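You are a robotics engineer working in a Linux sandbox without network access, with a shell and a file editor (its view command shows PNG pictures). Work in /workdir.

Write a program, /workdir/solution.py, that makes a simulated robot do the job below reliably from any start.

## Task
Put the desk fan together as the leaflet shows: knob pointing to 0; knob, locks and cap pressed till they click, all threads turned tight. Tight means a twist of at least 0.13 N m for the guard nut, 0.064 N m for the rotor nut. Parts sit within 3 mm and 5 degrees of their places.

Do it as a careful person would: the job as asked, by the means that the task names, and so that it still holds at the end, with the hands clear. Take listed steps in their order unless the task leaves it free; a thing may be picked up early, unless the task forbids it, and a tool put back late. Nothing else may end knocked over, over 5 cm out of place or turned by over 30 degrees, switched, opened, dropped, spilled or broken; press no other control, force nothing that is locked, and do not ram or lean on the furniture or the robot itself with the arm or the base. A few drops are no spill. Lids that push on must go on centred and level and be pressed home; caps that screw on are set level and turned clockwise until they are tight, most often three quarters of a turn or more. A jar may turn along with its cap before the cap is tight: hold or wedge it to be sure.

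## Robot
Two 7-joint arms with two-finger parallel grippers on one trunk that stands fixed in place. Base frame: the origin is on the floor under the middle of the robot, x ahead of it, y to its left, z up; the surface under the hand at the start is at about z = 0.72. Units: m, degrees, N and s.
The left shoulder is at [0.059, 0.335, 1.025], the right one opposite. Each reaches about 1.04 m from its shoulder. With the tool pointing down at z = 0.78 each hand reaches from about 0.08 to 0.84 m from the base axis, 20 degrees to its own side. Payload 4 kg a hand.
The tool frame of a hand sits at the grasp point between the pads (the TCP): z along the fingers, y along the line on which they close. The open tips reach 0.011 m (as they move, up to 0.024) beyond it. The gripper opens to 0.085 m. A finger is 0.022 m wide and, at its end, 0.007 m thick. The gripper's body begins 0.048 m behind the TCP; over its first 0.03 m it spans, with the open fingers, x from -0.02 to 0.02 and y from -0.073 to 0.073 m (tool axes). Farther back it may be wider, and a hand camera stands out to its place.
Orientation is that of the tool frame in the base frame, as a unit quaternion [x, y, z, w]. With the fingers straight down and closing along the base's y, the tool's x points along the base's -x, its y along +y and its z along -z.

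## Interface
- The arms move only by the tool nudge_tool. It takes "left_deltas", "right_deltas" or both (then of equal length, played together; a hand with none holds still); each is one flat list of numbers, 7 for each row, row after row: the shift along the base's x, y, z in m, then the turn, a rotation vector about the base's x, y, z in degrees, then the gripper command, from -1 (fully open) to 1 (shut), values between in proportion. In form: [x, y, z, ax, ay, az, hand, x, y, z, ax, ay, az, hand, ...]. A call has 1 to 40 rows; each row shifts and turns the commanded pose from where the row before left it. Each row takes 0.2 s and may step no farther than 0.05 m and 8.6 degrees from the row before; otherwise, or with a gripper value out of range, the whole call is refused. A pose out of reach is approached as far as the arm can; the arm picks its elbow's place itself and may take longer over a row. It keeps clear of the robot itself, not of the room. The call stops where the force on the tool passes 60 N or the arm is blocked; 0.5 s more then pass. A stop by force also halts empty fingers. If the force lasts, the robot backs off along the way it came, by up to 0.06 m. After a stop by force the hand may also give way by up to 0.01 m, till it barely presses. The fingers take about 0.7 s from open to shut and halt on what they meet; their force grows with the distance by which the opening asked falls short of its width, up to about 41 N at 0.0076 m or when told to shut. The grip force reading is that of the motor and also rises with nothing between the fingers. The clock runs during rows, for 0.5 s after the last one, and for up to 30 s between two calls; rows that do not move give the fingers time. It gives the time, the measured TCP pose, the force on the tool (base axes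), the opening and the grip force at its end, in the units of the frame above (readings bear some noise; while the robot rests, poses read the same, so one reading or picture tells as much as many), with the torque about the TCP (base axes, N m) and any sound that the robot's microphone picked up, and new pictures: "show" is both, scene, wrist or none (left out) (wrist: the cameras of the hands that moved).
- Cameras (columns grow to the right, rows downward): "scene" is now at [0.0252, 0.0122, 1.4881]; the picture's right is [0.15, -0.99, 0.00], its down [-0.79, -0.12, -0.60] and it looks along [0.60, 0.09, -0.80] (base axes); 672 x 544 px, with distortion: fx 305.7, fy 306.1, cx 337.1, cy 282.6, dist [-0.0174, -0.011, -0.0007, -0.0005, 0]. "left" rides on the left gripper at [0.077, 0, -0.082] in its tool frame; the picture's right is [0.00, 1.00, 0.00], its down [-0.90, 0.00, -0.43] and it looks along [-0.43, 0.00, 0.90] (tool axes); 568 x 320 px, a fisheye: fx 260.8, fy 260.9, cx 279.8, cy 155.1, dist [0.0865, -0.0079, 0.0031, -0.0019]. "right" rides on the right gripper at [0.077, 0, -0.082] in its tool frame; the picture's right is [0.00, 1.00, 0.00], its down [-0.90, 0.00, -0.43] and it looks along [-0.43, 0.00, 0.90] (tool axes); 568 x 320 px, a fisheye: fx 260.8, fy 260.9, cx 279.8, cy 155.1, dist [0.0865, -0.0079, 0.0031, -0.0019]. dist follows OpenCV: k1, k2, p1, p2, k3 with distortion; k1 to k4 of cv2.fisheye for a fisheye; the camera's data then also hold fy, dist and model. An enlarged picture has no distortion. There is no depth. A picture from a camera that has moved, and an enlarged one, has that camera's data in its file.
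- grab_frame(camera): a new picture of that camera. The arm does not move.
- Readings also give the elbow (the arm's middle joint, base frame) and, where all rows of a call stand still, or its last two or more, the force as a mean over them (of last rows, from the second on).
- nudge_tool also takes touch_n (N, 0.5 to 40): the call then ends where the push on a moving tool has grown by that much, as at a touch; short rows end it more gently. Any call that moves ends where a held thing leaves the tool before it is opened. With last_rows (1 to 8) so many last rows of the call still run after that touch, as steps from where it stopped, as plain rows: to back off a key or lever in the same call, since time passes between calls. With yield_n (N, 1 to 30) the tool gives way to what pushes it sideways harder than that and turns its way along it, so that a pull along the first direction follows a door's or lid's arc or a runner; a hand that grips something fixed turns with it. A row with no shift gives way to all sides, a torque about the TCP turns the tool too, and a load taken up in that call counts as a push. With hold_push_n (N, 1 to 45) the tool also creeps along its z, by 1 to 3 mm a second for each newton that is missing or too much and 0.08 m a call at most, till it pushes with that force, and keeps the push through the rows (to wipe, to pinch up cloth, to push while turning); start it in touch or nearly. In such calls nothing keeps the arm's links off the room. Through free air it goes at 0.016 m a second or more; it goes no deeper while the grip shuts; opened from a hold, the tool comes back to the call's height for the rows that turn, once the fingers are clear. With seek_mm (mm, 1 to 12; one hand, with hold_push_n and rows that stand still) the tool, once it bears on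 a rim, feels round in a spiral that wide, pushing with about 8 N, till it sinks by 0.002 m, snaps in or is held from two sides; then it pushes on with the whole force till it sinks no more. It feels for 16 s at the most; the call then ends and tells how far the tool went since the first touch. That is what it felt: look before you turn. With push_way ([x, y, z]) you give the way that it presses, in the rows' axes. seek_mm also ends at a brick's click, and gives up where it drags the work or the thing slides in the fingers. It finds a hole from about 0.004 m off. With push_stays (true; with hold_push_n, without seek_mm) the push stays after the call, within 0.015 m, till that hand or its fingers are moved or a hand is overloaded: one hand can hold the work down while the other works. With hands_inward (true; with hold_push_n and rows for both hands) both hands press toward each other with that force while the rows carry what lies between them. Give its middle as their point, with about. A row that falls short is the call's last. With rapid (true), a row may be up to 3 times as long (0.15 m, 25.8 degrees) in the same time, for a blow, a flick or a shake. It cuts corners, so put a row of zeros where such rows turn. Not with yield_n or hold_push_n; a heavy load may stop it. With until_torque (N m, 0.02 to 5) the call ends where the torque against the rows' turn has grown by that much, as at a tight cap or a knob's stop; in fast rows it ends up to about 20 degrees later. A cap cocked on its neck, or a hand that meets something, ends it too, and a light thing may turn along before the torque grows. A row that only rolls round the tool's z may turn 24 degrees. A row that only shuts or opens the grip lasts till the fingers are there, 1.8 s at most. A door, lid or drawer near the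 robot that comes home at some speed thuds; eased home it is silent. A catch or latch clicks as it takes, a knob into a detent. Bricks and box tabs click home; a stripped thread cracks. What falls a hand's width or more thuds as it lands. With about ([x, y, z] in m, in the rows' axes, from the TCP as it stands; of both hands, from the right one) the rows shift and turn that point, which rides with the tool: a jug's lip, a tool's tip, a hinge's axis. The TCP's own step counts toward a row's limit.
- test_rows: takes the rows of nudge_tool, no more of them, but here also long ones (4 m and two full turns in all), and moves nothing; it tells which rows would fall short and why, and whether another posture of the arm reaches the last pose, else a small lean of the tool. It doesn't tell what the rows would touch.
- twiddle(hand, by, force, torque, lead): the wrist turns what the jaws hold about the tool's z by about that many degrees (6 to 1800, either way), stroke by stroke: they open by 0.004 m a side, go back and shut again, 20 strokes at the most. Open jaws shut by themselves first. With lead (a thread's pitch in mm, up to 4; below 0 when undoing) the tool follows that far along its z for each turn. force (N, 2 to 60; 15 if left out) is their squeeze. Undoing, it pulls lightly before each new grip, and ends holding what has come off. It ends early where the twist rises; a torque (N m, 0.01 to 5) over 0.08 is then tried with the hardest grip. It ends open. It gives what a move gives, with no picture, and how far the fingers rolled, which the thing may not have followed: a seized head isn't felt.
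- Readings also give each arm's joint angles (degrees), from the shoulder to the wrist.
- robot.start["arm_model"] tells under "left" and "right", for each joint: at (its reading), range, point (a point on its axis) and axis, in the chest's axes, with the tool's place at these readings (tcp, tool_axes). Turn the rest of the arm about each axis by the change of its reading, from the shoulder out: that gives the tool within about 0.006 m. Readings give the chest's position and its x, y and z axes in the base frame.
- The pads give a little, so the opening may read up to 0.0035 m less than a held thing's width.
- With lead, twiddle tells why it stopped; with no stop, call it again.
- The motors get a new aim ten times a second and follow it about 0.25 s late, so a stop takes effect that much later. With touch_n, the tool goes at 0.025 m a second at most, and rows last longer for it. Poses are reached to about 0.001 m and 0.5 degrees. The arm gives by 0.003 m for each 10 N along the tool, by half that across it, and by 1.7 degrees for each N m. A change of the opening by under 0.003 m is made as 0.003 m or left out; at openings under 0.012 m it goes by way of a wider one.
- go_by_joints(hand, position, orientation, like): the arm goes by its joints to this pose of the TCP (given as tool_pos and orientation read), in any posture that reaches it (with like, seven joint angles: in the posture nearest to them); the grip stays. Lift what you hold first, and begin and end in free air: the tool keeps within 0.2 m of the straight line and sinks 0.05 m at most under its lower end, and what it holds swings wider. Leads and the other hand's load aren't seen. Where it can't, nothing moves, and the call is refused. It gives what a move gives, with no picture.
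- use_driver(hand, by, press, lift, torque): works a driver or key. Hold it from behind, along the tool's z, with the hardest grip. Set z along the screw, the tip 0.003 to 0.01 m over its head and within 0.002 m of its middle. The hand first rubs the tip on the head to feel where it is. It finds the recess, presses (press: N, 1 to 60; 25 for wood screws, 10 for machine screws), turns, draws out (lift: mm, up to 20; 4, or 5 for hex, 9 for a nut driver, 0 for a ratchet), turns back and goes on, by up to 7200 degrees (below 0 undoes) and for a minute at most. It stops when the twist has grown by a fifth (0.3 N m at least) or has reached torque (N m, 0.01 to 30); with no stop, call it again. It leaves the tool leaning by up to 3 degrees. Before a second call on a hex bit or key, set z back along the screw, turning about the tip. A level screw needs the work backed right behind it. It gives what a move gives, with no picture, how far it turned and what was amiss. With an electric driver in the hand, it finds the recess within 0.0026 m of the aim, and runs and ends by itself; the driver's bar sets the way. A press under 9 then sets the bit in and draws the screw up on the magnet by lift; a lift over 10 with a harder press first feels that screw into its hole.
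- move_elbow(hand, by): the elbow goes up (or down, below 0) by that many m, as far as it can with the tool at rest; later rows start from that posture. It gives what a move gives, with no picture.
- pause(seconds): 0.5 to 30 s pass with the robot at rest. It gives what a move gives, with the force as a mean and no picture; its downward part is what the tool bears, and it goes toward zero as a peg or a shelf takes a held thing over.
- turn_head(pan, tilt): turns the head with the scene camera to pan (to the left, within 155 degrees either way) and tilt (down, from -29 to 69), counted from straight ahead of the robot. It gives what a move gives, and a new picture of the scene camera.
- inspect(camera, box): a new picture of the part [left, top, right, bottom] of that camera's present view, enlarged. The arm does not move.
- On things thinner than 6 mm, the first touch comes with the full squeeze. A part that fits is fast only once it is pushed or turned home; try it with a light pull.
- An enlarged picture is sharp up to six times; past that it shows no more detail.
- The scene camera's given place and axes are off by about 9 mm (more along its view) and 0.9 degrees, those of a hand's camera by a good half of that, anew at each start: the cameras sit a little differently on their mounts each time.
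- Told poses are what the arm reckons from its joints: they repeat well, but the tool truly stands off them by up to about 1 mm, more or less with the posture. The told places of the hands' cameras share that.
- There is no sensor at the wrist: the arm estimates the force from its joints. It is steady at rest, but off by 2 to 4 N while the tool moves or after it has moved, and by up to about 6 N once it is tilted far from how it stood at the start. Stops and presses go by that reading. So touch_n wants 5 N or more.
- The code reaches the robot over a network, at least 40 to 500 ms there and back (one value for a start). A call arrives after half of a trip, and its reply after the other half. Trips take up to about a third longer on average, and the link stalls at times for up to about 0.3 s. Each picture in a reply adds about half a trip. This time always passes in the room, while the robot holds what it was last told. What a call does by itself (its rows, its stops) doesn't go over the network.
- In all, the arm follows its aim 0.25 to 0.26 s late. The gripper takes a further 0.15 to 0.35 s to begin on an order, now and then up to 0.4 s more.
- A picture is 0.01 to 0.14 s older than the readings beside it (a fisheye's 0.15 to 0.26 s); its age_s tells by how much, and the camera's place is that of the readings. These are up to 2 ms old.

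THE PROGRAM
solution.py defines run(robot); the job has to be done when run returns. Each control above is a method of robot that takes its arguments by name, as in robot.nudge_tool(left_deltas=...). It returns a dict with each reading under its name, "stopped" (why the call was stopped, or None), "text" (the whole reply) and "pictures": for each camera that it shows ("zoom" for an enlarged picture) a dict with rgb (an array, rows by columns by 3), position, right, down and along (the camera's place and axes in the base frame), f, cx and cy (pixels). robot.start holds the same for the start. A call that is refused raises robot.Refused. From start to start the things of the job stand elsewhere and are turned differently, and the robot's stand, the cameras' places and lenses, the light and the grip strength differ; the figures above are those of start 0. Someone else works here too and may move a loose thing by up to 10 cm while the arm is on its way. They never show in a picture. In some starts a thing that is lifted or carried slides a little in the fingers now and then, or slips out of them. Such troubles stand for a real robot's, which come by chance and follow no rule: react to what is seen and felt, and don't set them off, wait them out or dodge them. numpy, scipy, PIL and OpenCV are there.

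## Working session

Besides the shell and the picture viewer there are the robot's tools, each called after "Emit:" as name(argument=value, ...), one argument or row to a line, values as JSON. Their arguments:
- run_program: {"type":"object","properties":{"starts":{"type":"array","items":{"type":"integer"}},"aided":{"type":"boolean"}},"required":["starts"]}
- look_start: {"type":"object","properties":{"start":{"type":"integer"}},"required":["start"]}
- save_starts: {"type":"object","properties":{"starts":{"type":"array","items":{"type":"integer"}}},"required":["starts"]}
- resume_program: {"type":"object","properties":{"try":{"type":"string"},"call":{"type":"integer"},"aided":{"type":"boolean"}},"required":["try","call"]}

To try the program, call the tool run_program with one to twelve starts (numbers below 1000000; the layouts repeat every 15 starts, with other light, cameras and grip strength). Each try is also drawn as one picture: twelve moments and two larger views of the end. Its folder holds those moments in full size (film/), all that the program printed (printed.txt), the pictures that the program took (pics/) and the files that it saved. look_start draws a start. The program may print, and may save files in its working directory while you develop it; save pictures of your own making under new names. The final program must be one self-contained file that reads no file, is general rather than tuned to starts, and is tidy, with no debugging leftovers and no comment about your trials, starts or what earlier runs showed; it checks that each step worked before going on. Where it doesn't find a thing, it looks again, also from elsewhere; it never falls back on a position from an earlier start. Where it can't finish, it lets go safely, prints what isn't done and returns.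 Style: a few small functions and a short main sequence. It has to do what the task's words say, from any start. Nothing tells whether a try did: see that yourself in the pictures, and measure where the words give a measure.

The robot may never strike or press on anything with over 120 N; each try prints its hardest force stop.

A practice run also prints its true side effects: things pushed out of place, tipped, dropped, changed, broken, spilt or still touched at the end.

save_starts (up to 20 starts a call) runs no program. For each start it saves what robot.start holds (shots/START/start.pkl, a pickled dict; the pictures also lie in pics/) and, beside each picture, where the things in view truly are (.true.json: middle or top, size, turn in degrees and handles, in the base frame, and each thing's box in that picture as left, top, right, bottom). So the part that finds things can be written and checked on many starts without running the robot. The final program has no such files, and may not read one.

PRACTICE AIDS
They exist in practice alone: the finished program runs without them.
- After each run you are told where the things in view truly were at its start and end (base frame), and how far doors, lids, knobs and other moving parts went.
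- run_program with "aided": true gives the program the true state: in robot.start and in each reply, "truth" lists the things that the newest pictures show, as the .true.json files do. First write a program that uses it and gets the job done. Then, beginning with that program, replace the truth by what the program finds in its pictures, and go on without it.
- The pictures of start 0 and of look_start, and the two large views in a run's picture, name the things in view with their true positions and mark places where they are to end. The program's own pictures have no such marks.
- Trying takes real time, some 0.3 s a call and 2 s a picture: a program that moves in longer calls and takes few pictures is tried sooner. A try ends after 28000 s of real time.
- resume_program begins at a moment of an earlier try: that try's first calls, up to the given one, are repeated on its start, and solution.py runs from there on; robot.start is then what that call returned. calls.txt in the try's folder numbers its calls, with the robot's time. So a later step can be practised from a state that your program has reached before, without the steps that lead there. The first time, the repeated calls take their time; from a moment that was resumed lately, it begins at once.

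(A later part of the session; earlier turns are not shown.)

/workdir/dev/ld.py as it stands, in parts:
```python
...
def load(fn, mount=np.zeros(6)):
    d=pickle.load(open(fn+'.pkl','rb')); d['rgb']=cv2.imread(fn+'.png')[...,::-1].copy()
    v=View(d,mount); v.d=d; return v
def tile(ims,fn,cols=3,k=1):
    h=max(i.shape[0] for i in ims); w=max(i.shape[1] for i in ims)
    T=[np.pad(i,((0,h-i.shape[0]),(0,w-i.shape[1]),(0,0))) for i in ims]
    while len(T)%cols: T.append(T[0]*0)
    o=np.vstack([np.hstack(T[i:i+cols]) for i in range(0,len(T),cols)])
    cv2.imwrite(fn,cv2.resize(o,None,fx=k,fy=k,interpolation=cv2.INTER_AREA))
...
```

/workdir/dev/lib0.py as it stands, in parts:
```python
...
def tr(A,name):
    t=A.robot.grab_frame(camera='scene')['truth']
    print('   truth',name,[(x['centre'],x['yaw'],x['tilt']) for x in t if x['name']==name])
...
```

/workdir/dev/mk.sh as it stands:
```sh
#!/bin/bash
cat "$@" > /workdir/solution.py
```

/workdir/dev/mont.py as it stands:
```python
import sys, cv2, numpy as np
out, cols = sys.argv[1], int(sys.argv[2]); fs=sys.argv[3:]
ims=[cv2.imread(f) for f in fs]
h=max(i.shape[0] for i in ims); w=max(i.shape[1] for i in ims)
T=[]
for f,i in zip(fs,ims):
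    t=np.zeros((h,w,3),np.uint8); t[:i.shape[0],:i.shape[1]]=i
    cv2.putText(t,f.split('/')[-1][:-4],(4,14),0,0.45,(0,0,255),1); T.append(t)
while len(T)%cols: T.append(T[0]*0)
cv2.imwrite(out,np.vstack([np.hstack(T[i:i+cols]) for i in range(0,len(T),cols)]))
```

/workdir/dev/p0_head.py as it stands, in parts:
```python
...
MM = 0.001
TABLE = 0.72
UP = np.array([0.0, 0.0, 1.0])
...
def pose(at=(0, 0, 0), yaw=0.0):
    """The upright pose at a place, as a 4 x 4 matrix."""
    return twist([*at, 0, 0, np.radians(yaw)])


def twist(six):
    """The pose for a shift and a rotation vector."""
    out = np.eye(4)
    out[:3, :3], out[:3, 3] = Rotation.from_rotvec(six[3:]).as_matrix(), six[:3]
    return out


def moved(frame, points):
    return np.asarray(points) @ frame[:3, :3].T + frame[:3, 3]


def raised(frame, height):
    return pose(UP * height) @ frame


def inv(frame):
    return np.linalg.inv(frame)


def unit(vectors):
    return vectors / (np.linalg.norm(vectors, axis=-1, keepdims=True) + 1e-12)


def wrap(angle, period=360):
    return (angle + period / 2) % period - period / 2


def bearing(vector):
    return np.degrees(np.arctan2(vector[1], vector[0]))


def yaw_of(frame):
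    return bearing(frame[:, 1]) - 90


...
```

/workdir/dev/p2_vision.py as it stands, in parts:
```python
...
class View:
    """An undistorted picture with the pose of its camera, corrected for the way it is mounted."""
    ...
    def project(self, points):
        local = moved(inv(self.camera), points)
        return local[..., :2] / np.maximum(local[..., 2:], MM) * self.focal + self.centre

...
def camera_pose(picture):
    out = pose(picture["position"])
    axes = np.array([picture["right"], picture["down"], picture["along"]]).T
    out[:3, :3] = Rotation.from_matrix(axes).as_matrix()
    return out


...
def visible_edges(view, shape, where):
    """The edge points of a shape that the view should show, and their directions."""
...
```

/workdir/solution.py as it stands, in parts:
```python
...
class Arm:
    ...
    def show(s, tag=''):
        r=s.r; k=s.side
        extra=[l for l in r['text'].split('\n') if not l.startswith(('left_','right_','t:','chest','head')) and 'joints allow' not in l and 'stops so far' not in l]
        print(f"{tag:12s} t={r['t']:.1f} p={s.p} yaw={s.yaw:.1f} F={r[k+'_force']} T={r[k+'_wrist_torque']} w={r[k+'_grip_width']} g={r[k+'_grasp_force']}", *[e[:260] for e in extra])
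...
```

View /tmp/a.png

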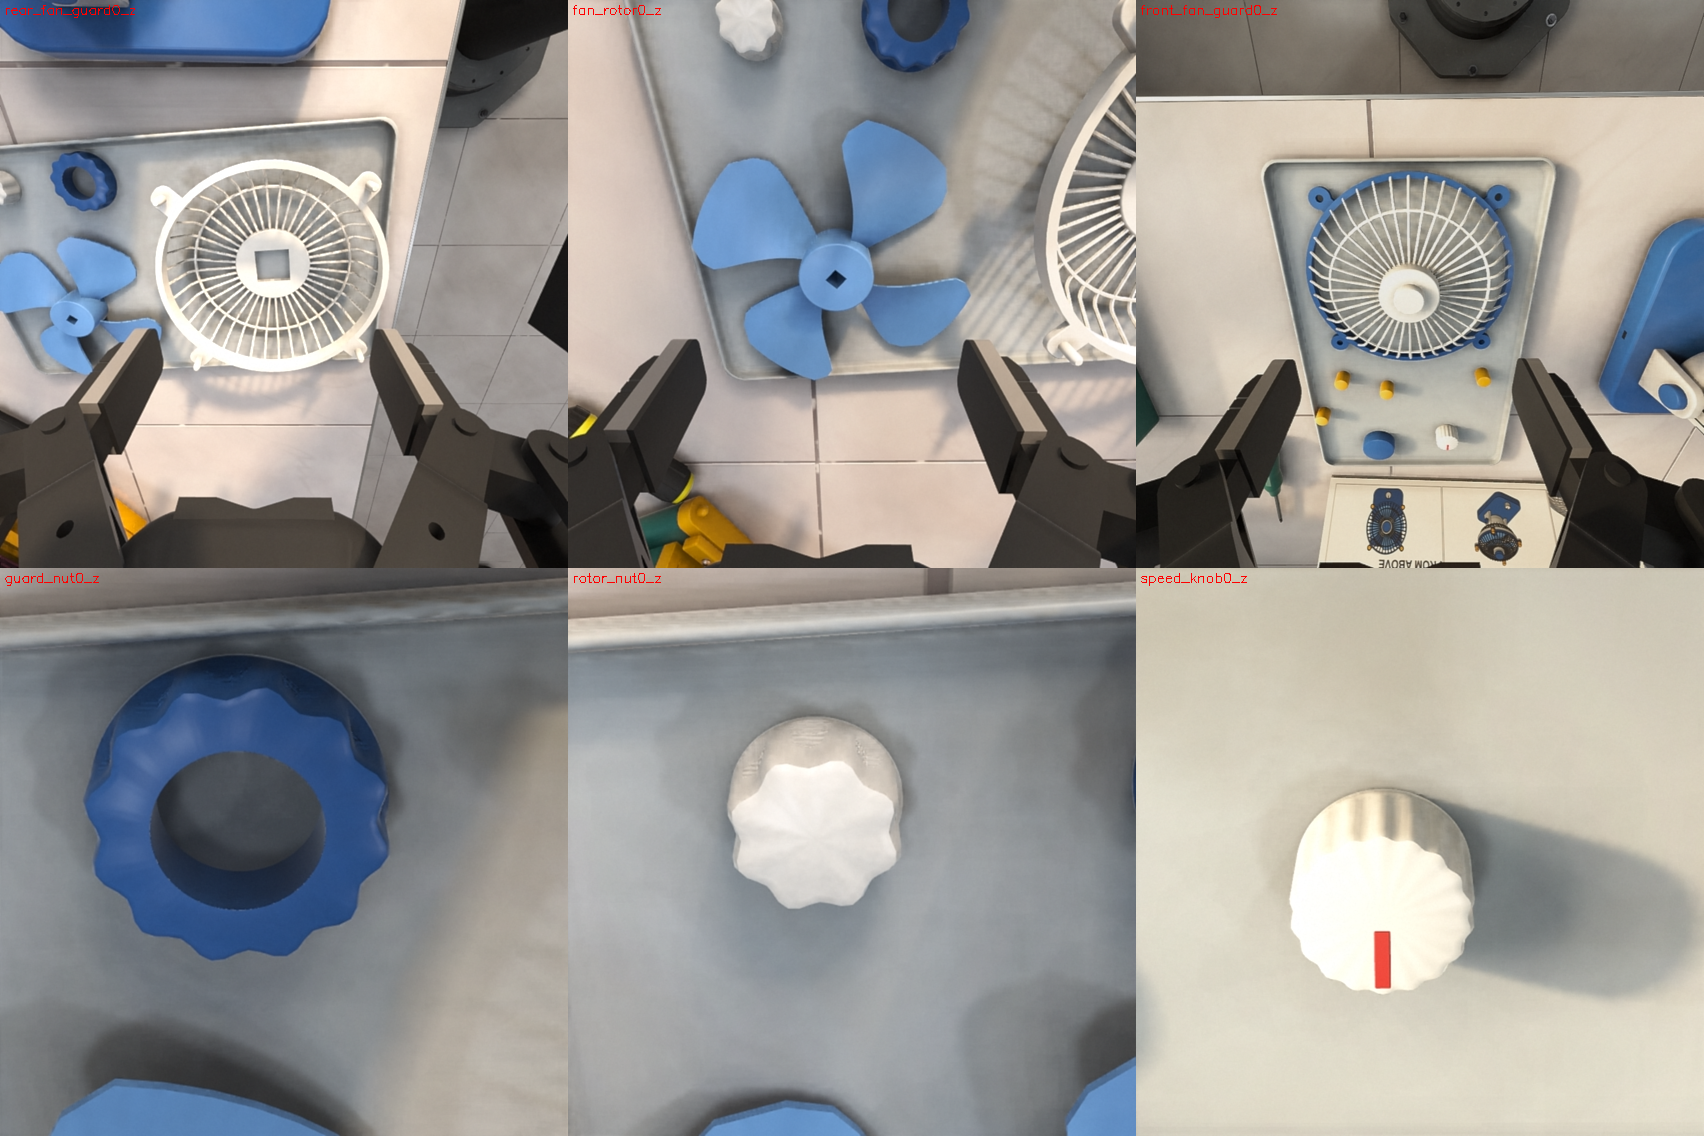

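View /tmp/b.png

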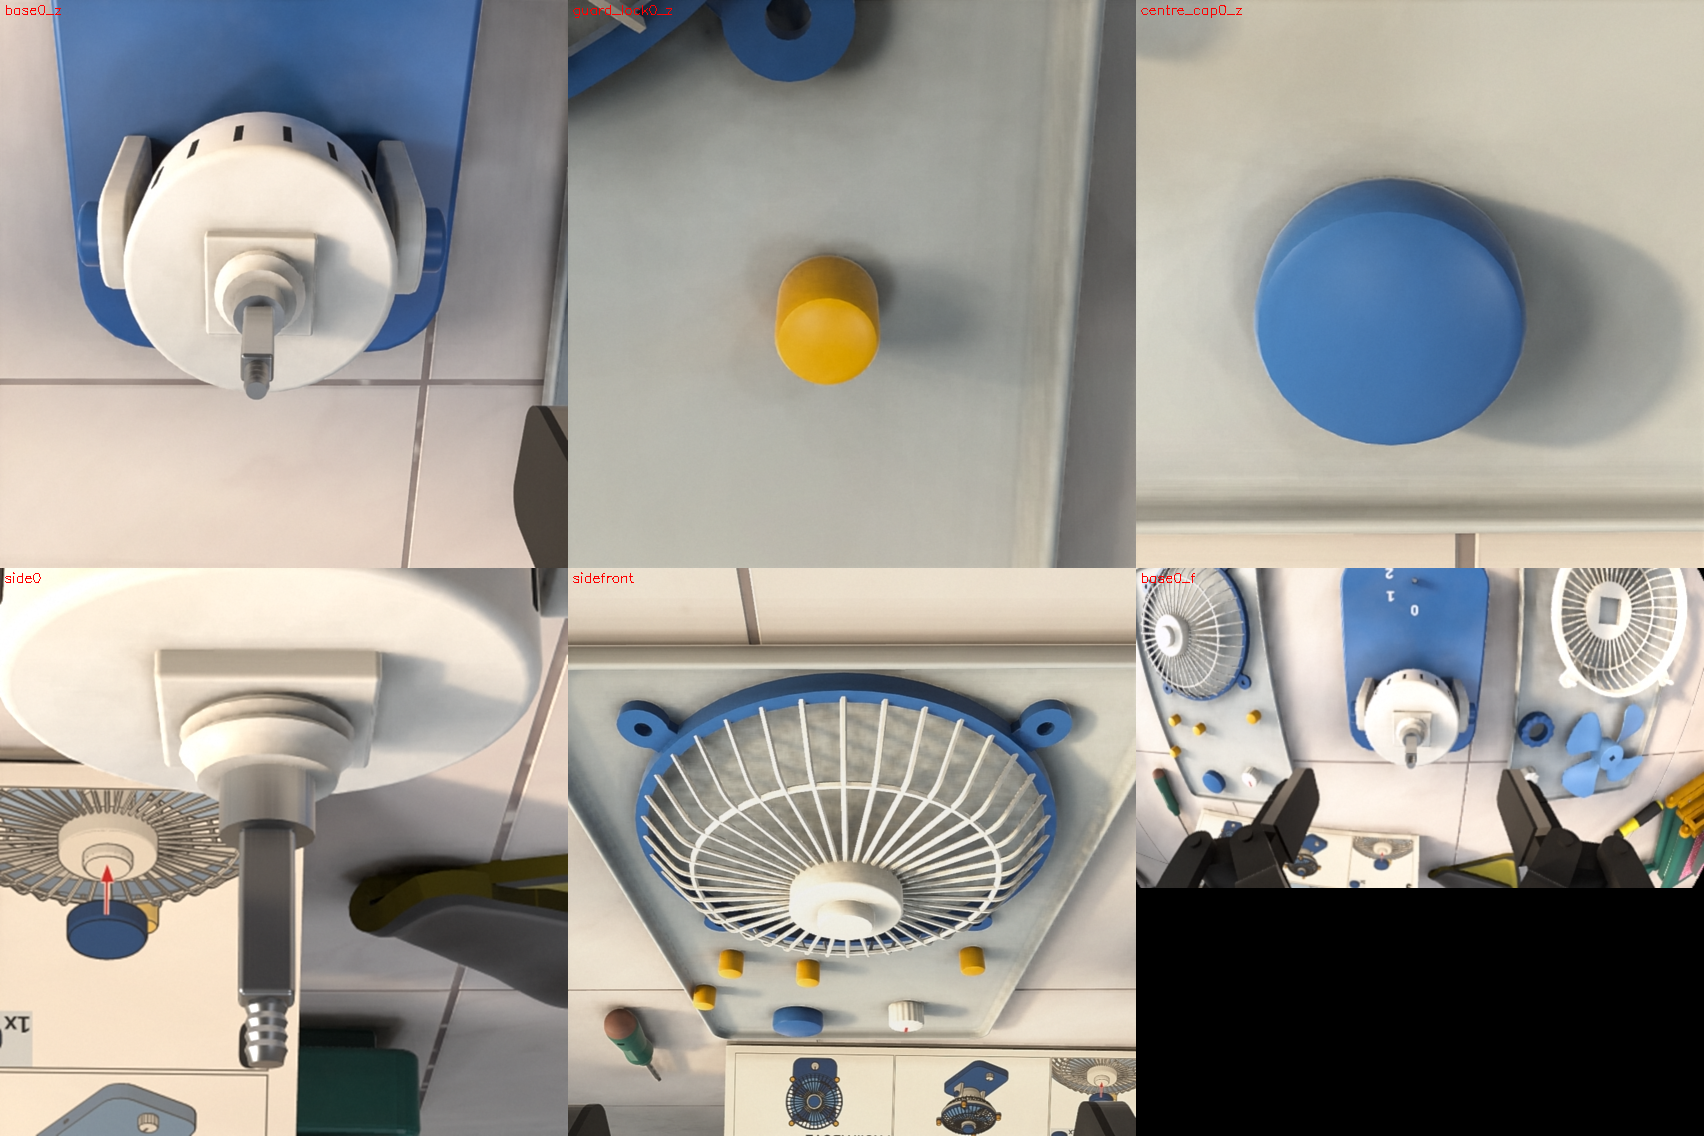

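```bash
cd /workdir/dev; python3 - <<'E'
import pickle
s=pickle.load(open('/workdir/shots/0/start.pkl','rb'))
print(s.keys()); print({k:v for k,v in s['pictures']['left'].items() if k!='rgb'})
for j in s['arm_model']['left']['joints'] if 'joints' in s['arm_model']['left'] else s['arm_model']['left'].items(): print(j)
E
python3 - <<'E'
import json,numpy as np
for n in range(15):
    T={}
    for c in ('scene','left','right'):
        for t in json.load(open(f'/workdir/shots/{n}/pics/000_{c}.true.json'))['things']: T.setdefault(t['name'],{})[tuple(t['centre'])]=t
    b=list(T['desk fan base'].values())[0]; y=np.radians(b['yaw']); ey=np.array([-np.sin(y),np.cos(y)]); m=np.array(b['centre'][:2])+0.04*ey; st=m-0.122*ey
    L=np.array([.059,.335]);R=np.array([.059,-.335])
    k=list(T['speed knob'].values())[0]; rn=list(T.get('rotor nut',{0:{'centre':[0,0,0]}}).values())[0]; tr=list(T['guard draining tray'].values())[0]
    print(n,'motor',m.round(3),'yaw',b['yaw'],'dL %.3f dR %.3f'%(np.linalg.norm(m-L),np.linalg.norm(m-R)),'stem dL %.3f dR %.3f'%(np.linalg.norm(st-L),np.linalg.norm(st-R)),'knob dR %.3f yaw %d'%(np.linalg.norm(k['centre'][:2]-R),k['yaw']),'rnut dL %.3f'%np.linalg.norm(rn['centre'][:2]-L),'tray',tr['centre'][:2],tr['yaw'])
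E
```

```text
dict_keys(['stopped', 'text', 't', 'left_tool_pos', 'left_orientation', 'left_force', 'left_wrist_torque', 'left_grip_width', 'left_grasp_force', 'left_joint angles', 'left_elbow', 'right_tool_pos', 'right_orientation', 'right_force', 'right_wrist_torque', 'right_grip_width', 'right_grasp_force', 'right_joint angles', 'right_elbow', 'chest position', 'chest axes', 'head pan, tilt', 'pictures', 'arm_model'])
{'position': array([0.4151, 0.2302, 1.1008]), 'right': array([-1.8e-03,  1.0e+00, -1.0e-04]), 'down': array([0.9022, 0.0017, 0.4313]), 'along': array([ 4.313e-01,  8.000e-04, -9.022e-01]), 'f': 260.8, 'cx': 279.8, 'cy': 155.1, 'fy': 260.9, 'dist': array([ 0.0865, -0.0079,  0.0031, -0.0019]), 'model': 'fisheye', 'age_s': 0.236}
('at', [-8.25, 22.9, -30.92, 86.3, 12.0, 74.06, 156.04])
('range', [[-175.0, 175.0], [-126.0, 126.0], [-175.0, 175.0], [2.0, 145.0], [-175.0, 175.0], [-117.0, 117.0], [-175.0, 175.0]])
('point', [[0.06, 0.33, -0.1284], [0.0592, 0.3353, 0.0], [0.1393, 0.3534, 0.1938], [0.2182, 0.3593, 0.3889], [0.3992, 0.272, 0.3331], [0.4922, 0.2305, 0.3041], [0.4923, 0.2303, 0.1367]])
('axis', [[0.0, 0.0, -1.0], [-0.1435, 0.9896, 0.0], [0.3851, 0.0559, 0.9212], [0.3452, 0.917, -0.1999], [0.8789, -0.3906, -0.2737], [0.4061, 0.9138, 0.0], [0.0009, -0.0004, -1.0]])
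('slides', [False, False, False, False, False, False, False])
('tcp', [0.4924, 0.2302, -0.0054])
('tool_axes', [[-1.0, 0.0, -0.0009], [0.0, 1.0, -0.0004], [0.0009, -0.0004, -1.0]])
0 motor [0.597 0.123] yaw -91.0 dL 0.578 dR 0.707 stem dL 0.466 dR 0.621 knob dR 0.698 yaw -90 rnut dL 0.662 tray [0.59, -0.17] -90.0
1 motor [0.591 0.094] yaw -3.0 dL 0.584 dR 0.683 stem dL 0.639 dR 0.609 knob dR 0.718 yaw -52 rnut dL 0.726 tray [0.637, -0.221] -90.0
2 motor [0.535 0.02 ] yaw 89.0 dL 0.571 dR 0.594 stem dL 0.677 dR 0.694 knob dR 0.752 yaw -77 rnut dL 0.708 tray [0.64, -0.231] -87.0
3 motor [0.564 0.009] yaw 77.0 dL 0.601 dR 0.611 stem dL 0.717 dR 0.700 knob dR 0.684 yaw -113 rnut dL 0.688 tray [0.59, -0.27] -90.0
4 motor [0.555 0.119] yaw -94.0 dL 0.541 dR 0.672 stem dL 0.428 dR 0.595 knob dR 0.652 yaw -30 rnut dL 0.664 tray [0.582, -0.156] -89.0
5 motor [0.606 0.13 ] yaw -32.0 dL 0.584 dR 0.718 stem dL 0.573 dR 0.603 knob dR 0.759 yaw -45 rnut dL 0.723 tray [0.64, -0.17] -90.0
6 motor [0.603 0.052] yaw -77.0 dL 0.613 dR 0.668 stem dL 0.526 dR 0.557 knob dR 0.693 yaw 0 rnut dL 0.681 tray [0.582, -0.227] -89.0
7 motor [0.609 0.002] yaw 178.0 dL 0.643 dR 0.645 stem dL 0.593 dR 0.719 knob dR 0.739 yaw -116 rnut dL 0.719 tray [0.64, -0.22] -90.0
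8 motor [ 0.553 -0.021] yaw -10.0 dL 0.609 dR 0.586 stem dL 0.671 dR 0.511 knob dR 0.678 yaw -35 rnut dL 0.707 tray [0.59, -0.32] -90.0
9 motor [0.601 0.019] yaw -102.0 dL 0.628 dR 0.647 stem dL 0.513 dR 0.568 knob dR 0.631 yaw -93 rnut dL 0.619 tray [0.545, -0.269] -93.0
10 motor [ 0.567 -0.012] yaw 94.0 dL 0.615 dR 0.602 stem dL 0.715 dR 0.712 knob dR 0.726 yaw -119 rnut dL 0.749 tray [0.65, -0.325] -92.0
11 motor [ 0.514 -0.023] yaw -136.0 dL 0.579 dR 0.552 stem dL 0.458 dR 0.545 knob dR 0.681 yaw -72 rnut dL 0.688 tray [0.59, -0.27] -90.0
12 motor [0.554 0.08 ] yaw 113.0 dL 0.557 dR 0.646 stem dL 0.642 dR 0.764 knob dR 0.684 yaw 127 rnut dL 0.701 tray [0.64, -0.17] -90.0
13 motor [0.604 0.119] yaw 0.0 dL 0.586 dR 0.709 stem dL 0.641 dR 0.638 knob dR 0.713 yaw -130 rnut dL 0.653 tray [0.59, -0.17] -90.0
14 motor [0.58  0.076] yaw -126.0 dL 0.582 dR 0.664 stem dL 0.462 dR 0.642 knob dR 0.672 yaw -52 rnut dL 0.669 tray [0.59, -0.17] -90.0
```

```bash
cd /workdir; tail -30 runs/008_start0/calls.txt | cut -c1-220; ls runs/008_start0 runs/008_start0/pics | head -40
```

```text
160 217.1 s nudge_tool
161 218.9 s nudge_tool
162 220.2 s nudge_tool
163 221.3 s nudge_tool
164 222.4 s nudge_tool
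165 224.3 s nudge_tool
166 225.6 s nudge_tool
167 226.7 s nudge_tool
168 227.8 s nudge_tool
169 229.7 s nudge_tool
170 231.0 s nudge_tool
171 232.1 s nudge_tool
172 233.2 s nudge_tool
173 235.1 s nudge_tool
174 236.3 s nudge_tool
175 237.5 s nudge_tool
176 238.6 s nudge_tool
177 240.4 s nudge_tool
178 241.7 s nudge_tool
179 242.8 s nudge_tool
180 243.9 s nudge_tool
181 245.8 s nudge_tool
182 247.1 s nudge_tool
183 249.0 s nudge_tool
184 249.2 s grab_frame
185 251.9 s nudge_tool
186 253.2 s nudge_tool
187 253.4 s grab_frame
188 253.7 s grab_frame
189 254.0 s inspect
runs/008_start0:
calls.txt
film
film.png
pics
printed.txt
rg_done.pkl
rg_done.png
rg_low.pkl
rg_low.png
rg_over.pkl
rg_over.png
rg_scene.png
solution.py

runs/008_start0/pics:
161_zoom.json
161_zoom.png
171_scene.json
171_scene.png
175_scene.json
175_scene.png
176_zoom.json
176_zoom.png
179_scene.json
179_scene.png
180_zoom.json
180_zoom.png
181_zoom.json
181_zoom.png
218_scene.json
218_scene.png
221_scene.json
221_scene.png
222_scene.json
222_scene.png
223_zoom.json
223_zoom.png
```

```bash
cd /workdir/dev; cat > p1_models.py <<'E'


# ---------------------------------------------------------------- drawings of the parts

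BLUE, YELLOW, RED, INK = (-0.7, 0, 0.7), (0.7, 0, -0.7), (0.8, -0.4, -0.4), (1, 0, -0.3)


def edge(points, outward, z, fillet=0.0, facing=1, tone=(0, 0, 0)):
    """Rows of: a point on a level edge, the normals of its wall and face, rounding, colour."""
    rows = np.zeros((len(points), 13))
    rows[:, :2], rows[:, 2], rows[:, 3:5] = np.multiply(points, MM), z * MM, outward
    rows[:, 8], rows[:, 9], rows[:, 10:] = facing, fillet * MM, np.multiply(tone, facing)
    return rows


def spokes(count, start=0.0, span=360.0):
    angles = np.radians(start + span * (np.arange(count) + 0.5) / count)
    return np.c_[np.cos(angles), np.sin(angles)]


def circle(radius, z, count=48, hole=False, at=(0, 0), arc=(0, 360), **kind):
    out = spokes(count, *arc)
    return edge(out * radius + at, -out if hole else out, z, **kind)


def box(half_x, half_y, z, count=12, corner=1.0, hole=False, at=(0, 0), **kind):
    half, along = np.array([half_x, half_y]), np.linspace(-1, 1, count)[:, None]
    out = np.repeat(spokes(4, -45).round(), count, axis=0)
    points = out * half + np.tile(along, (4, 1)) * abs(out[:, ::-1]) * (half - corner)
    return edge(points + at, -out if hole else out, z, **kind)


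def outline(corners, z, parts=1, **kind):
    """The edge of a polygon whose corners go clockwise round its matter."""
    corners = np.reshape(corners, (-1, 2))
    sides = np.roll(corners, -1, axis=0) - corners
    points = corners + sides * (np.arange(parts)[:, None, None] + 0.5) / parts
    outward = np.tile(unit(sides)[:, ::-1] * [-1, 1], (parts, 1))
    return edge(points.reshape(-1, 2), outward, z, **kind)


def fluted(radius, depth, lobes, z, phase, **kind):
    angles = 2 * np.pi * np.arange(8 * lobes) / (8 * lobes)
    reach = radius - depth * (1 - np.cos(lobes * (angles - np.radians(phase)))) / 2
    return outline((np.c_[np.cos(angles), np.sin(angles)] * reach[:, None])[::-1], z, **kind)


def dots(points, z):
    return np.c_[points, np.full(len(points), z)] * MM


class Shape:
    """A thing's edges, the drums that hide some of them, and the turn after which it repeats."""

    def __init__(self, name, edges, drums=((0, 0, 0),), period=0):
        self.name, self.edges, self.drums, self.period = name, np.vstack(edges), drums, period
        self.radius = np.linalg.norm(self.edges[:, :2], axis=1).max()
        self.height = self.edges[:, 2].max()


CORNERS = np.array([(75.6, 75.6), (-75.6, 75.6), (-75.6, -75.6), (75.6, -75.6)])
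STEM = (0, -122)
FIGURES = [
    [-8, 231, -21, 238, -30, 252, -34, 269, -34, 297, -30, 312, -20, 326, -9, 330, 8, 330, 19, 324,
     29, 311, 33, 292, 32, 267, 28, 249, 21, 238, 8, 232],
    [-2, 248, 8, 252, 12, 270, 11, 302, 8, 309, 2, 314, -9, 309, -13, 294, -12, 258, -9, 252],
    [208, 96, 208, 112, 229, 113, 229, 173, 208, 162, 207, 176, 231, 194, 252, 194, 252, 113,
     272, 112, 272, 96],
    [216, -129, 216, -110, 256, -70, 261, -58, 252, -46, 242, -49, 235, -59, 216, -56, 224, -38,
     240, -30, 259, -30, 271, -34, 282, -50, 281, -69, 274, -80, 243, -112, 284, -114, 284, -129]]
DIGITS = Shape("digits", [outline(np.reshape(figure, (-1, 2)) / 10 + STEM, 28.2, 2, tone=INK)
                          for figure in FIGURES], [(41, 28, 100)], 360)
BASE = Shape("base", [
    box(74.7, 110, 28, 24, 32, at=(0, -40), fillet=3.8, tone=BLUE),
    box(74.7, 110, 0, 24, 32, at=(0, -40), fillet=3, facing=-1, tone=BLUE),
    circle(41, 100, 64, fillet=2), box(15.8, 15.8, 104, 8, 2), DIGITS.edges[::2]],
    [(41, 28, 100), (13, 100, 114), (5, 114, 156)], 360)
TRAY = Shape("tray", [box(120, 195, 12, 30, 20), box(116, 191, 12, 30, 20, hole=True)], period=180)
REAR_GUARD = Shape("rear guard", [
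    circle(97.5, 44, 96), circle(92, 44, 96, hole=True), circle(97.5, 32, facing=-1),
    circle(36, 4), box(16.2, 16.2, 4, 12, 2, hole=True),
    *[circle(9, 44, 16, at=at, arc=(bearing(at) - 90, 180)) for at in CORNERS],
    *[circle(2.2, 58, 6, at=at) for at in CORNERS]], period=90)
FRONT_GUARD = Shape("front guard", [
    circle(97, 8, 96, tone=BLUE, fillet=0.01), circle(97, 0, 96, tone=BLUE, facing=-1),
    circle(26, 41, fillet=1.5), circle(12, 49, 32),
    *[circle(3.2, 4, 10, at=at, hole=True) for at in CORNERS],
    *[circle(9, 4, 20, at=at, arc=(bearing(at) - 110, 220), tone=BLUE, fillet=0.01)
      for at in CORNERS]], [(26, 27, 41), (13, 41, 49)], 90)
ROTOR = Shape("rotor", [circle(21, 24, 64), box(4.2, 4.2, 24, 8, hole=True)], period=90)
GUARD_NUT = Shape("guard nut", [fluted(23.4, 2.1, 12, 14, 15), circle(13.4, 14, hole=True),
                                circle(24, 0, facing=-1, tone=BLUE)], period=30)
ROTOR_NUT = Shape("rotor nut", [fluted(13.2, 1.7, 8, 16, 22.5), circle(14, 0, facing=-1)],
                  period=45)
KNOB = Shape("knob", [fluted(13.5, 0.6, 18, 16, 10)[::2], circle(14, 0, facing=-1),
                      box(1.2, 4.9, 16.5, 10, 0.4, at=(0, 7), tone=RED)], period=360)
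LOCK = Shape("lock", [circle(8, 15, fillet=1.6, tone=YELLOW),
                      circle(8, 0, facing=-1, tone=YELLOW)])
CAP = Shape("cap", [circle(21, 13, fillet=1.7, tone=BLUE), circle(21, 0, facing=-1, tone=BLUE)])
E
cat > p3_arm.py <<'E'


# ---------------------------------------------------------------- the arms

OPEN = 0.085
HIGH = TABLE + 0.25


def tool_pose(at, heading, lean=0.0):
    """Fingers down, the camera's side towards a heading, the fingers leaning towards that side."""
    out = pose(at)
    out[:3, :3] = Rotation.from_euler("ZXY", [heading, 180, lean], degrees=True).as_matrix()
    return out


def heading_of(tool):
    return bearing(tool[:, 1]) + 90


def tip_reach(width):
    """How far the fingertips stand beyond the grasp point at an opening."""
    return np.sqrt(0.05715 ** 2 - (width / 2 - 0.0053) ** 2) - 0.0324


def hand_boxes(width):
    """The lower and upper corners of boxes round the fingers, the body and the camera."""
    gap, tip = width / 2 / MM, tip_reach(width) / MM
    finger = np.array([[(-11, gap, tip - 18), (11, gap + 8, tip)],
                       [(-13, gap, tip - 42), (13, gap + 17, tip - 18)],
                       [(-20, gap - 5, -78), (20, gap + 32, tip - 42)]])
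    other = finger.copy()
    other[:, :, 1] = -finger[:, ::-1, 1]
    rest = [[(-20, -40, -78), (20, 40, -48)], [(-45, -45, -310), (45, 45, -78)],
            [(40, -48, -125), (105, 48, -75)]]
    return np.concatenate([finger, other, rest]) * MM


def behind_hand(tool, width, points, eye):
    """Which points the fingers or the gripper's body hide from an eye."""
    eye, points = moved(inv(tool), eye), moved(inv(tool), points)
    ends = (hand_boxes(width)[:7, :, None] - eye) / (points - eye + 1e-12)
    enter, leave = ends.min(1).max(-1), ends.max(1).min(-1)
    return ((enter < leave) & (enter < 1) & (leave > 0)).any(0)


class Arm:
    """One arm with its gripper and camera."""

    def __init__(self, robot, side):
        self.robot, self.side, self.sign = robot, side, 1 if side == "left" else -1
        self.shoulder = np.array([0.059, 0.335 * self.sign, 1.025])
        self.note(robot.start)
        self.lens = robot.start["pictures"][side]
        self.eye = inv(self.tool) @ camera_pose(self.lens)
        self.mount, self.opening = np.zeros(6), OPEN

    def note(self, reply):
        read = lambda name: reply[f"{self.side}_{name}"]
        self.reply, self.width, self.force = reply, read("grip_width"), np.array(read("force"))
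        self.tool = pose(read("tool_pos"))
        self.tool[:3, :3] = Rotation.from_quat(read("orientation")).as_matrix()
        self.wrist = read("joint angles")[6]
        return reply

    def roll(self, tool):
        """How far a pose is turned from facing away from the shoulder."""
        return wrap(heading_of(tool) - bearing(tool[:3, 3] - self.shoulder))

    def strain(self, tool):
        """0 for an easy pose, 1 at the end of the arm's reach or of the wrist's turn."""
        stretch = np.linalg.norm(moved(tool, (0, 0, -0.31)) - self.shoulder)
        return max(0, (stretch - 0.66) / 0.06, (abs(self.roll(tool)) - 60) / 100)

    def play(self, rows, **options):
        command = 1 - 2 * np.clip(self.opening, 0, OPEN) / OPEN
        for first in range(0, len(rows), 40):
            flat = [float(value) for row in rows[first:first + 40] for value in (*row, command)]
            if self.note(self.robot.nudge_tool(**{f"{self.side}_deltas": flat}, **options))["stopped"]:
                break
        return self.reply["stopped"]

    def move(self, goal, step=0.035, **options):
        """Goes straight to a pose, turning the way that the wrist allows. Tells why it stopped."""
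        start, guess = self.tool, -self.sign * self.wrist / 0.87
        shift = goal[:3, 3] - start[:3, 3]
        turn = (self.roll(goal) - guess - wrap(self.roll(start) - guess)
                + wrap(bearing(goal[:3, 3] - self.shoulder) - bearing(start[:3, 3] - self.shoulder)))
        first = Rotation.from_matrix(start[:3, :3])
        swing = (first.inv() * Rotation.from_matrix((pose(yaw=-turn) @ goal)[:3, :3])).as_rotvec()
        angle = abs(turn) + np.degrees(np.linalg.norm(swing))
        count = int(max(np.linalg.norm(shift) / step, angle / 8)) + 1
        share = np.linspace(0, 1, count + 1)[:, None]
        path = (Rotation.from_euler("z", share * turn, degrees=True) * first
                * Rotation.from_rotvec(share * swing))
        turns = (path[1:] * path[:-1].inv()).as_rotvec(degrees=True)
        return self.play([[*shift / count, *row] for row in turns] + [[0] * 6], **options)

    def settle(self, goal, step=0.035):
        """Goes to a pose through free air, and takes out what is left of the error."""
        for _ in range(3):
            self.move(goal, step)
            miss = inv(goal) @ self.tool
            if np.linalg.norm(miss[:3, 3]) < 0.3 * MM and abs(miss[:3, :3] - np.eye(3)).max() < 0.004:
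                break

    def travel(self, goal, height=HIGH, step=0.035):
        """Rises, crosses over to a pose and comes down on it."""
        over = raised(goal, max(height - goal[2, 3], 0))
        if self.tool[2, 3] < height - 0.005:
            self.move(raised(self.tool, height - self.tool[2, 3]), step)
        self.move(over, step)
        if over[2, 3] > goal[2, 3]:
            self.move(goal, step)

    def park(self):
        self.travel(tool_pose((0.36, 0.5 * self.sign, HIGH + 0.08), 30 * self.sign))

    def grip(self, opening):
        self.opening = opening
        self.play([[0] * 6])

    def aimed(self, point, distance, heading, lean):
        """The pose in which the camera looks at a point from a distance."""
        tool = tool_pose((0, 0, 0), heading, lean)
        return pose(point - moved(tool @ self.eye, (0, 0, distance))) @ tool

    def view(self, point, radius):
        """An enlarged picture of the surroundings of a point."""
        lens, local = self.lens, moved(inv(self.tool @ self.eye @ twist(self.mount)), point)
        angle = np.arctan2(np.linalg.norm(local[:2]), local[2])
        bent = angle * np.polyval([*lens["dist"][::-1], 1], angle ** 2)
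        middle = lens["f"] * bent * unit(local[:2]) + (lens["cx"], lens["cy"])
        half = np.clip(lens["f"] * np.arctan(radius / np.linalg.norm(local)), 35, 190)
        tool, width = self.tool, self.width
        return View(zoom(self.robot, self.side, middle, half, lens), self.mount,
                    lambda points, eye: behind_hand(tool, width, points, eye))


def zoom(robot, camera, middle, half, lens):
    size = np.array(lens["rgb"].shape[1::-1])
    middle = np.clip(middle, (half, 10), size - (half, 10))
    reach = np.array([half, min(half / 2, middle[1], size[1] - middle[1])])
    frame = np.clip([middle - reach, middle + reach], 0, size)
    return robot.inspect(camera=camera, box=frame.ravel().tolist())["pictures"]["zoom"]
E
cat > harness.py <<'E'


# ================================================================ development only
import pickle, os, sys, time
np.set_printoptions(precision=4, suppress=True, linewidth=200)
LOGF = open('log.txt', 'w')
def log(*a):
    print(*a, file=LOGF); LOGF.flush()
def pstr(T):
    return f"({T[0,3]*1000:.1f},{T[1,3]*1000:.1f},{T[2,3]*1000:.1f}) yaw {yaw_of(T):.1f} tilt ({np.degrees(T[0,2]):.1f},{np.degrees(T[1,2]):.1f})"
class Spy:
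    def __init__(s, robot, n=0):
        s.r, s.n, s.start, s.Refused, s.truth = robot, n, robot.start, robot.Refused, robot.start.get('truth')
        s.t = robot.start.get('t', 0)
    def __getattr__(s, name):
        f = getattr(s.r, name)
        def call(**k):
            s.n += 1
            r = f(**k)
            s.t = r.get('t', s.t)
            if r.get('truth') is not None and r.get('pictures'): s.truth = r['truth']
            if name not in ('inspect', 'grab_frame'):
                side = k.get('hand') or ('left' if 'left_deltas' in k else 'right')
                opts = {a: b for a, b in k.items() if not a.endswith('deltas')}
                extra = [l for l in r['text'].split('\n') if not l.startswith(('left_', 'right_', 't:', 'chest', 'head')) and 'joints allow' not in l and 'stops so far' not in l]
                if side + '_tool_pos' in r:
                    R = Rotation.from_quat(r[side + '_orientation']).as_matrix()
                    log(f"  #{s.n} {s.t:.0f}s {name[:5]} {side[0]} {opts or ''} p={np.round(np.array(r[side+'_tool_pos'])*1000,1).tolist()} h={wrap(bearing(R[:,1])+90):.1f} F={r[side+'_force']} T={r[side+'_wrist_torque']} w={r[side+'_grip_width']*1000:.1f} g={r[side+'_grasp_force']}", *[e[:300] for e in extra])
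                else: log(f"  #{s.n} {name}", r['text'][:400])
            return r
        return call
def truth(robot, name):
    robot.grab_frame(camera='scene')
    return [t for t in robot.truth if t['name'] == name]
def truth_pose(t):
    T = pose([*t['centre'][:2], t['foot_top_z'][0]], t['yaw'])
    return T @ pose((0, .04, 0)) if t['name'] == 'desk fan base' else T
def keep(view, name, **more):
    cv2.imwrite(name + '.jpg', view.rgb[..., ::-1], [1, 97])
    hand = None
    if view.blocked: hand = [c.cell_contents for c in view.blocked.__closure__]
    pickle.dump(dict(told=view.told, camera=view.camera, f=view.focal, centre=view.centre, hand=hand, **more), open(name + '.pkl', 'wb'))
def overlay(view, shape, where, name=None, text='', im=None, colour=(0, 0, 255)):
    if im is None: im = np.ascontiguousarray(view.rgb[..., ::-1]).copy()
    pts, _, _ = visible_edges(view, shape, where)
    for u in view.project(pts):
        cv2.circle(im, (int(round(u[0]*8)), int(round(u[1]*8))), 8, colour, -1, cv2.LINE_AA, 3)
    cv2.putText(im, text, (4, im.shape[0]-8), 0, 0.45, (0, 255, 0), 1)
    if name: cv2.imwrite(name, im)
    return im
E
cat > e6.py <<'E'
def run(robot):
    robot = Spy(robot)
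    L, R = Arm(robot, 'left'), Arm(robot, 'right')
    for a in (L, R): a.park()
    lens = robot.grab_frame(camera='scene')['pictures']['scene']
    tr = robot.truth
    keep(View(lens), 'scene', truth=tr)
    raw = View(lens)
    for i, y in enumerate((0.36, 0.02, -0.32)):
        p = np.array([0.6, y, TABLE])
        v = View(zoom(robot, 'scene', raw.project(p), lens['f'] * 0.27 / np.linalg.norm(p - lens['position']), lens))
        keep(v, f'tile{i}', truth=tr)
    for a, tn in ((L, 'rotor draining tray'), (R, 'guard draining tray')):
        c = np.array([t for t in tr if t['name'] == tn][0]['centre'])
        for k, dx in enumerate((-0.09, 0.1)):
            p = c + (dx, 0, 0)
            a.travel(a.aimed(p, 0.36, bearing(p - a.shoulder), 20))
            keep(a.view(p, 0.17), f'{a.side}{k}', truth=tr)
        if a is L: keep(View(zoom(robot, 'scene', raw.project(a.tool[:3,3]+UP*.08), 60, lens)), 'hand')
        a.park()
E
./mk.sh p0_head.py p1_models.py p2_vision.py p3_arm.py harness.py e6.py; cd /tmp && python3 -c "exec(open('/workdir/solution.py').read())"
```

```text
(no output)
```

Emit:
run_program(
  starts=[1],
  aided=true,
)

```text
start 1: the program crashed; ended at 14 s after 6 calls; force stops 0; side effects: none; picture: runs/009_start1/film.png
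truly, at the start (base frame, m): desk fan base middle [0.589, 0.054, 0.798], turned -3.0 degrees; rear fan guard middle [0.55, 0.314, 0.753], turned -92.0 degrees; fan rotor middle [0.749, 0.343, 0.737], turned -47.0 degrees; front fan guard middle [0.549, -0.222, 0.748], turned -90.0 degrees; speed knob middle [0.747, -0.13, 0.732], turned -52.0 degrees; guard nut middle [0.701, 0.222, 0.731], turned -92.0 degrees; rotor nut middle [0.776, 0.219, 0.732], turned -92.0 degrees; guard lock middle [0.636, -0.356, 0.727], turned 145.0 degrees; guard lock middle [0.731, -0.203, 0.731], turned -10.0 degrees; guard lock middle [0.697, -0.248, 0.731], turned -90.0 degrees; guard lock middle [0.694, -0.283, 0.731], turned 47.0 degrees; centre cap middle [0.778, -0.296, 0.73], turned -150.0 degrees; guard draining tray middle [0.637, -0.221, 0.726], turned -90.0 degrees; rotor draining tray middle [0.638, 0.312, 0.726], turned -92.0 degrees
truly, at the end (base frame, m): desk fan base middle [0.589, 0.054, 0.798], turned -3.0 degrees; rear fan guard middle [0.55, 0.314, 0.753], turned -92.0 degrees; fan rotor middle [0.749, 0.343, 0.737], turned -47.0 degrees; front fan guard middle [0.549, -0.222, 0.748], turned -90.0 degrees; speed knob middle [0.747, -0.13, 0.732], turned -52.0 degrees; guard nut middle [0.701, 0.222, 0.731], turned -92.0 degrees; rotor nut middle [0.776, 0.219, 0.732], turned -92.0 degrees; guard lock middle [0.636, -0.356, 0.727], turned 145.0 degrees; guard lock middle [0.731, -0.203, 0.731], turned -10.0 degrees; guard lock middle [0.697, -0.248, 0.731], turned -90.0 degrees; guard lock middle [0.694, -0.283, 0.731], turned 47.0 degrees; centre cap middle [0.778, -0.296, 0.73], turned -150.0 degrees; cabinet top panel middle [0.534, -0.765, 0.74], turned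 -94.0 degrees
Traceback (most recent call last):
  File "solution.py", line 503, in run
    c = np.array([t for t in tr if t['name'] == tn][0]['centre'])
                 ~~~~~~~~~~~~~~~~~~~~~~~~~~~~~~~~~~^^^
IndexError: list index out of range
```

```bash
cd /workdir/runs/009_start1; cat log.txt calls.txt; python3 ../../dev/mont.py /tmp/a.png 2 scene.jpg tile0.jpg tile1.jpg tile2.jpg
```

```text
  #1 6s nudge l  p=[359.5, 500.2, 1049.0] h=30.0 F=[-0.3, -0.3, 0.3] T=[-0.14, -0.1, 0.07] w=85.1 g=0.0
  #2 13s nudge r  p=[359.0, -499.1, 1051.4] h=-29.9 F=[0.5, 0.5, 3.0] T=[0.07, 0.27, -0.12] w=85.1 g=0.1
1 6.2 s nudge_tool
2 12.6 s nudge_tool
3 12.8 s grab_frame
4 13.1 s inspect
5 13.5 s inspect
6 13.8 s inspect
```

View /tmp/a.png

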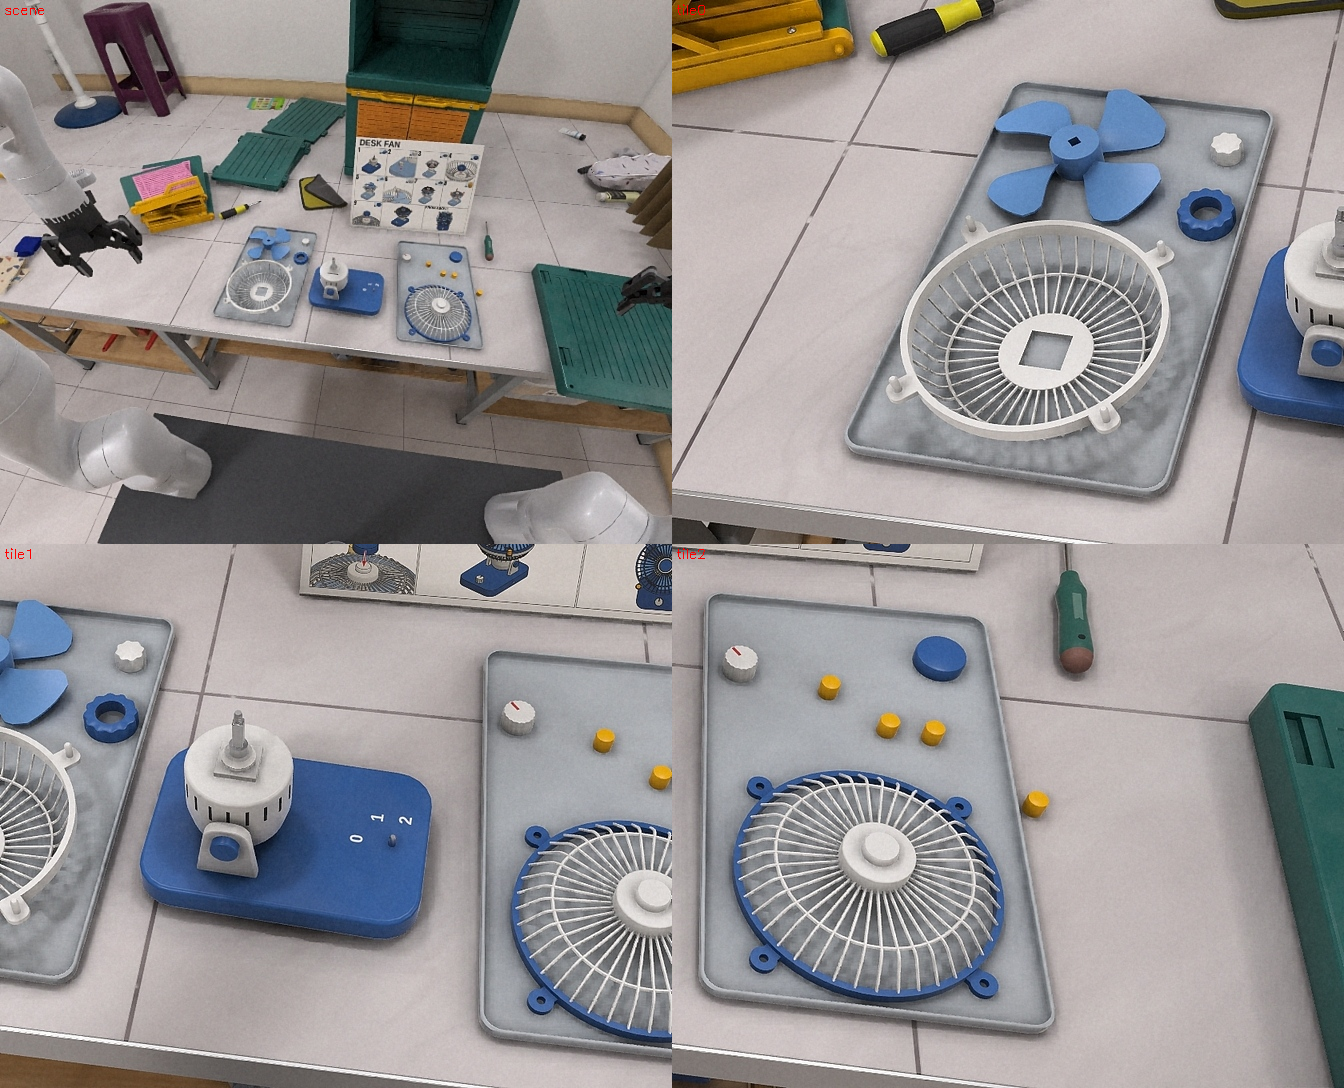

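```bash
cd /workdir/dev; sed -i "s/((L, 'rotor draining tray'), (R, 'guard draining tray'))/((L, 'rear fan guard'), (R, 'front fan guard'))/; s/enumerate((-0.09, 0.1))/enumerate((0.0, 0.19))/" e6.py; sed -i "s/p = c + (dx, 0, 0)/p = c + (dx, 0, TABLE - c[2])/" e6.py; ./mk.sh p0_head.py p1_models.py p2_vision.py p3_arm.py harness.py e6.py
```

```text
(no output)
```

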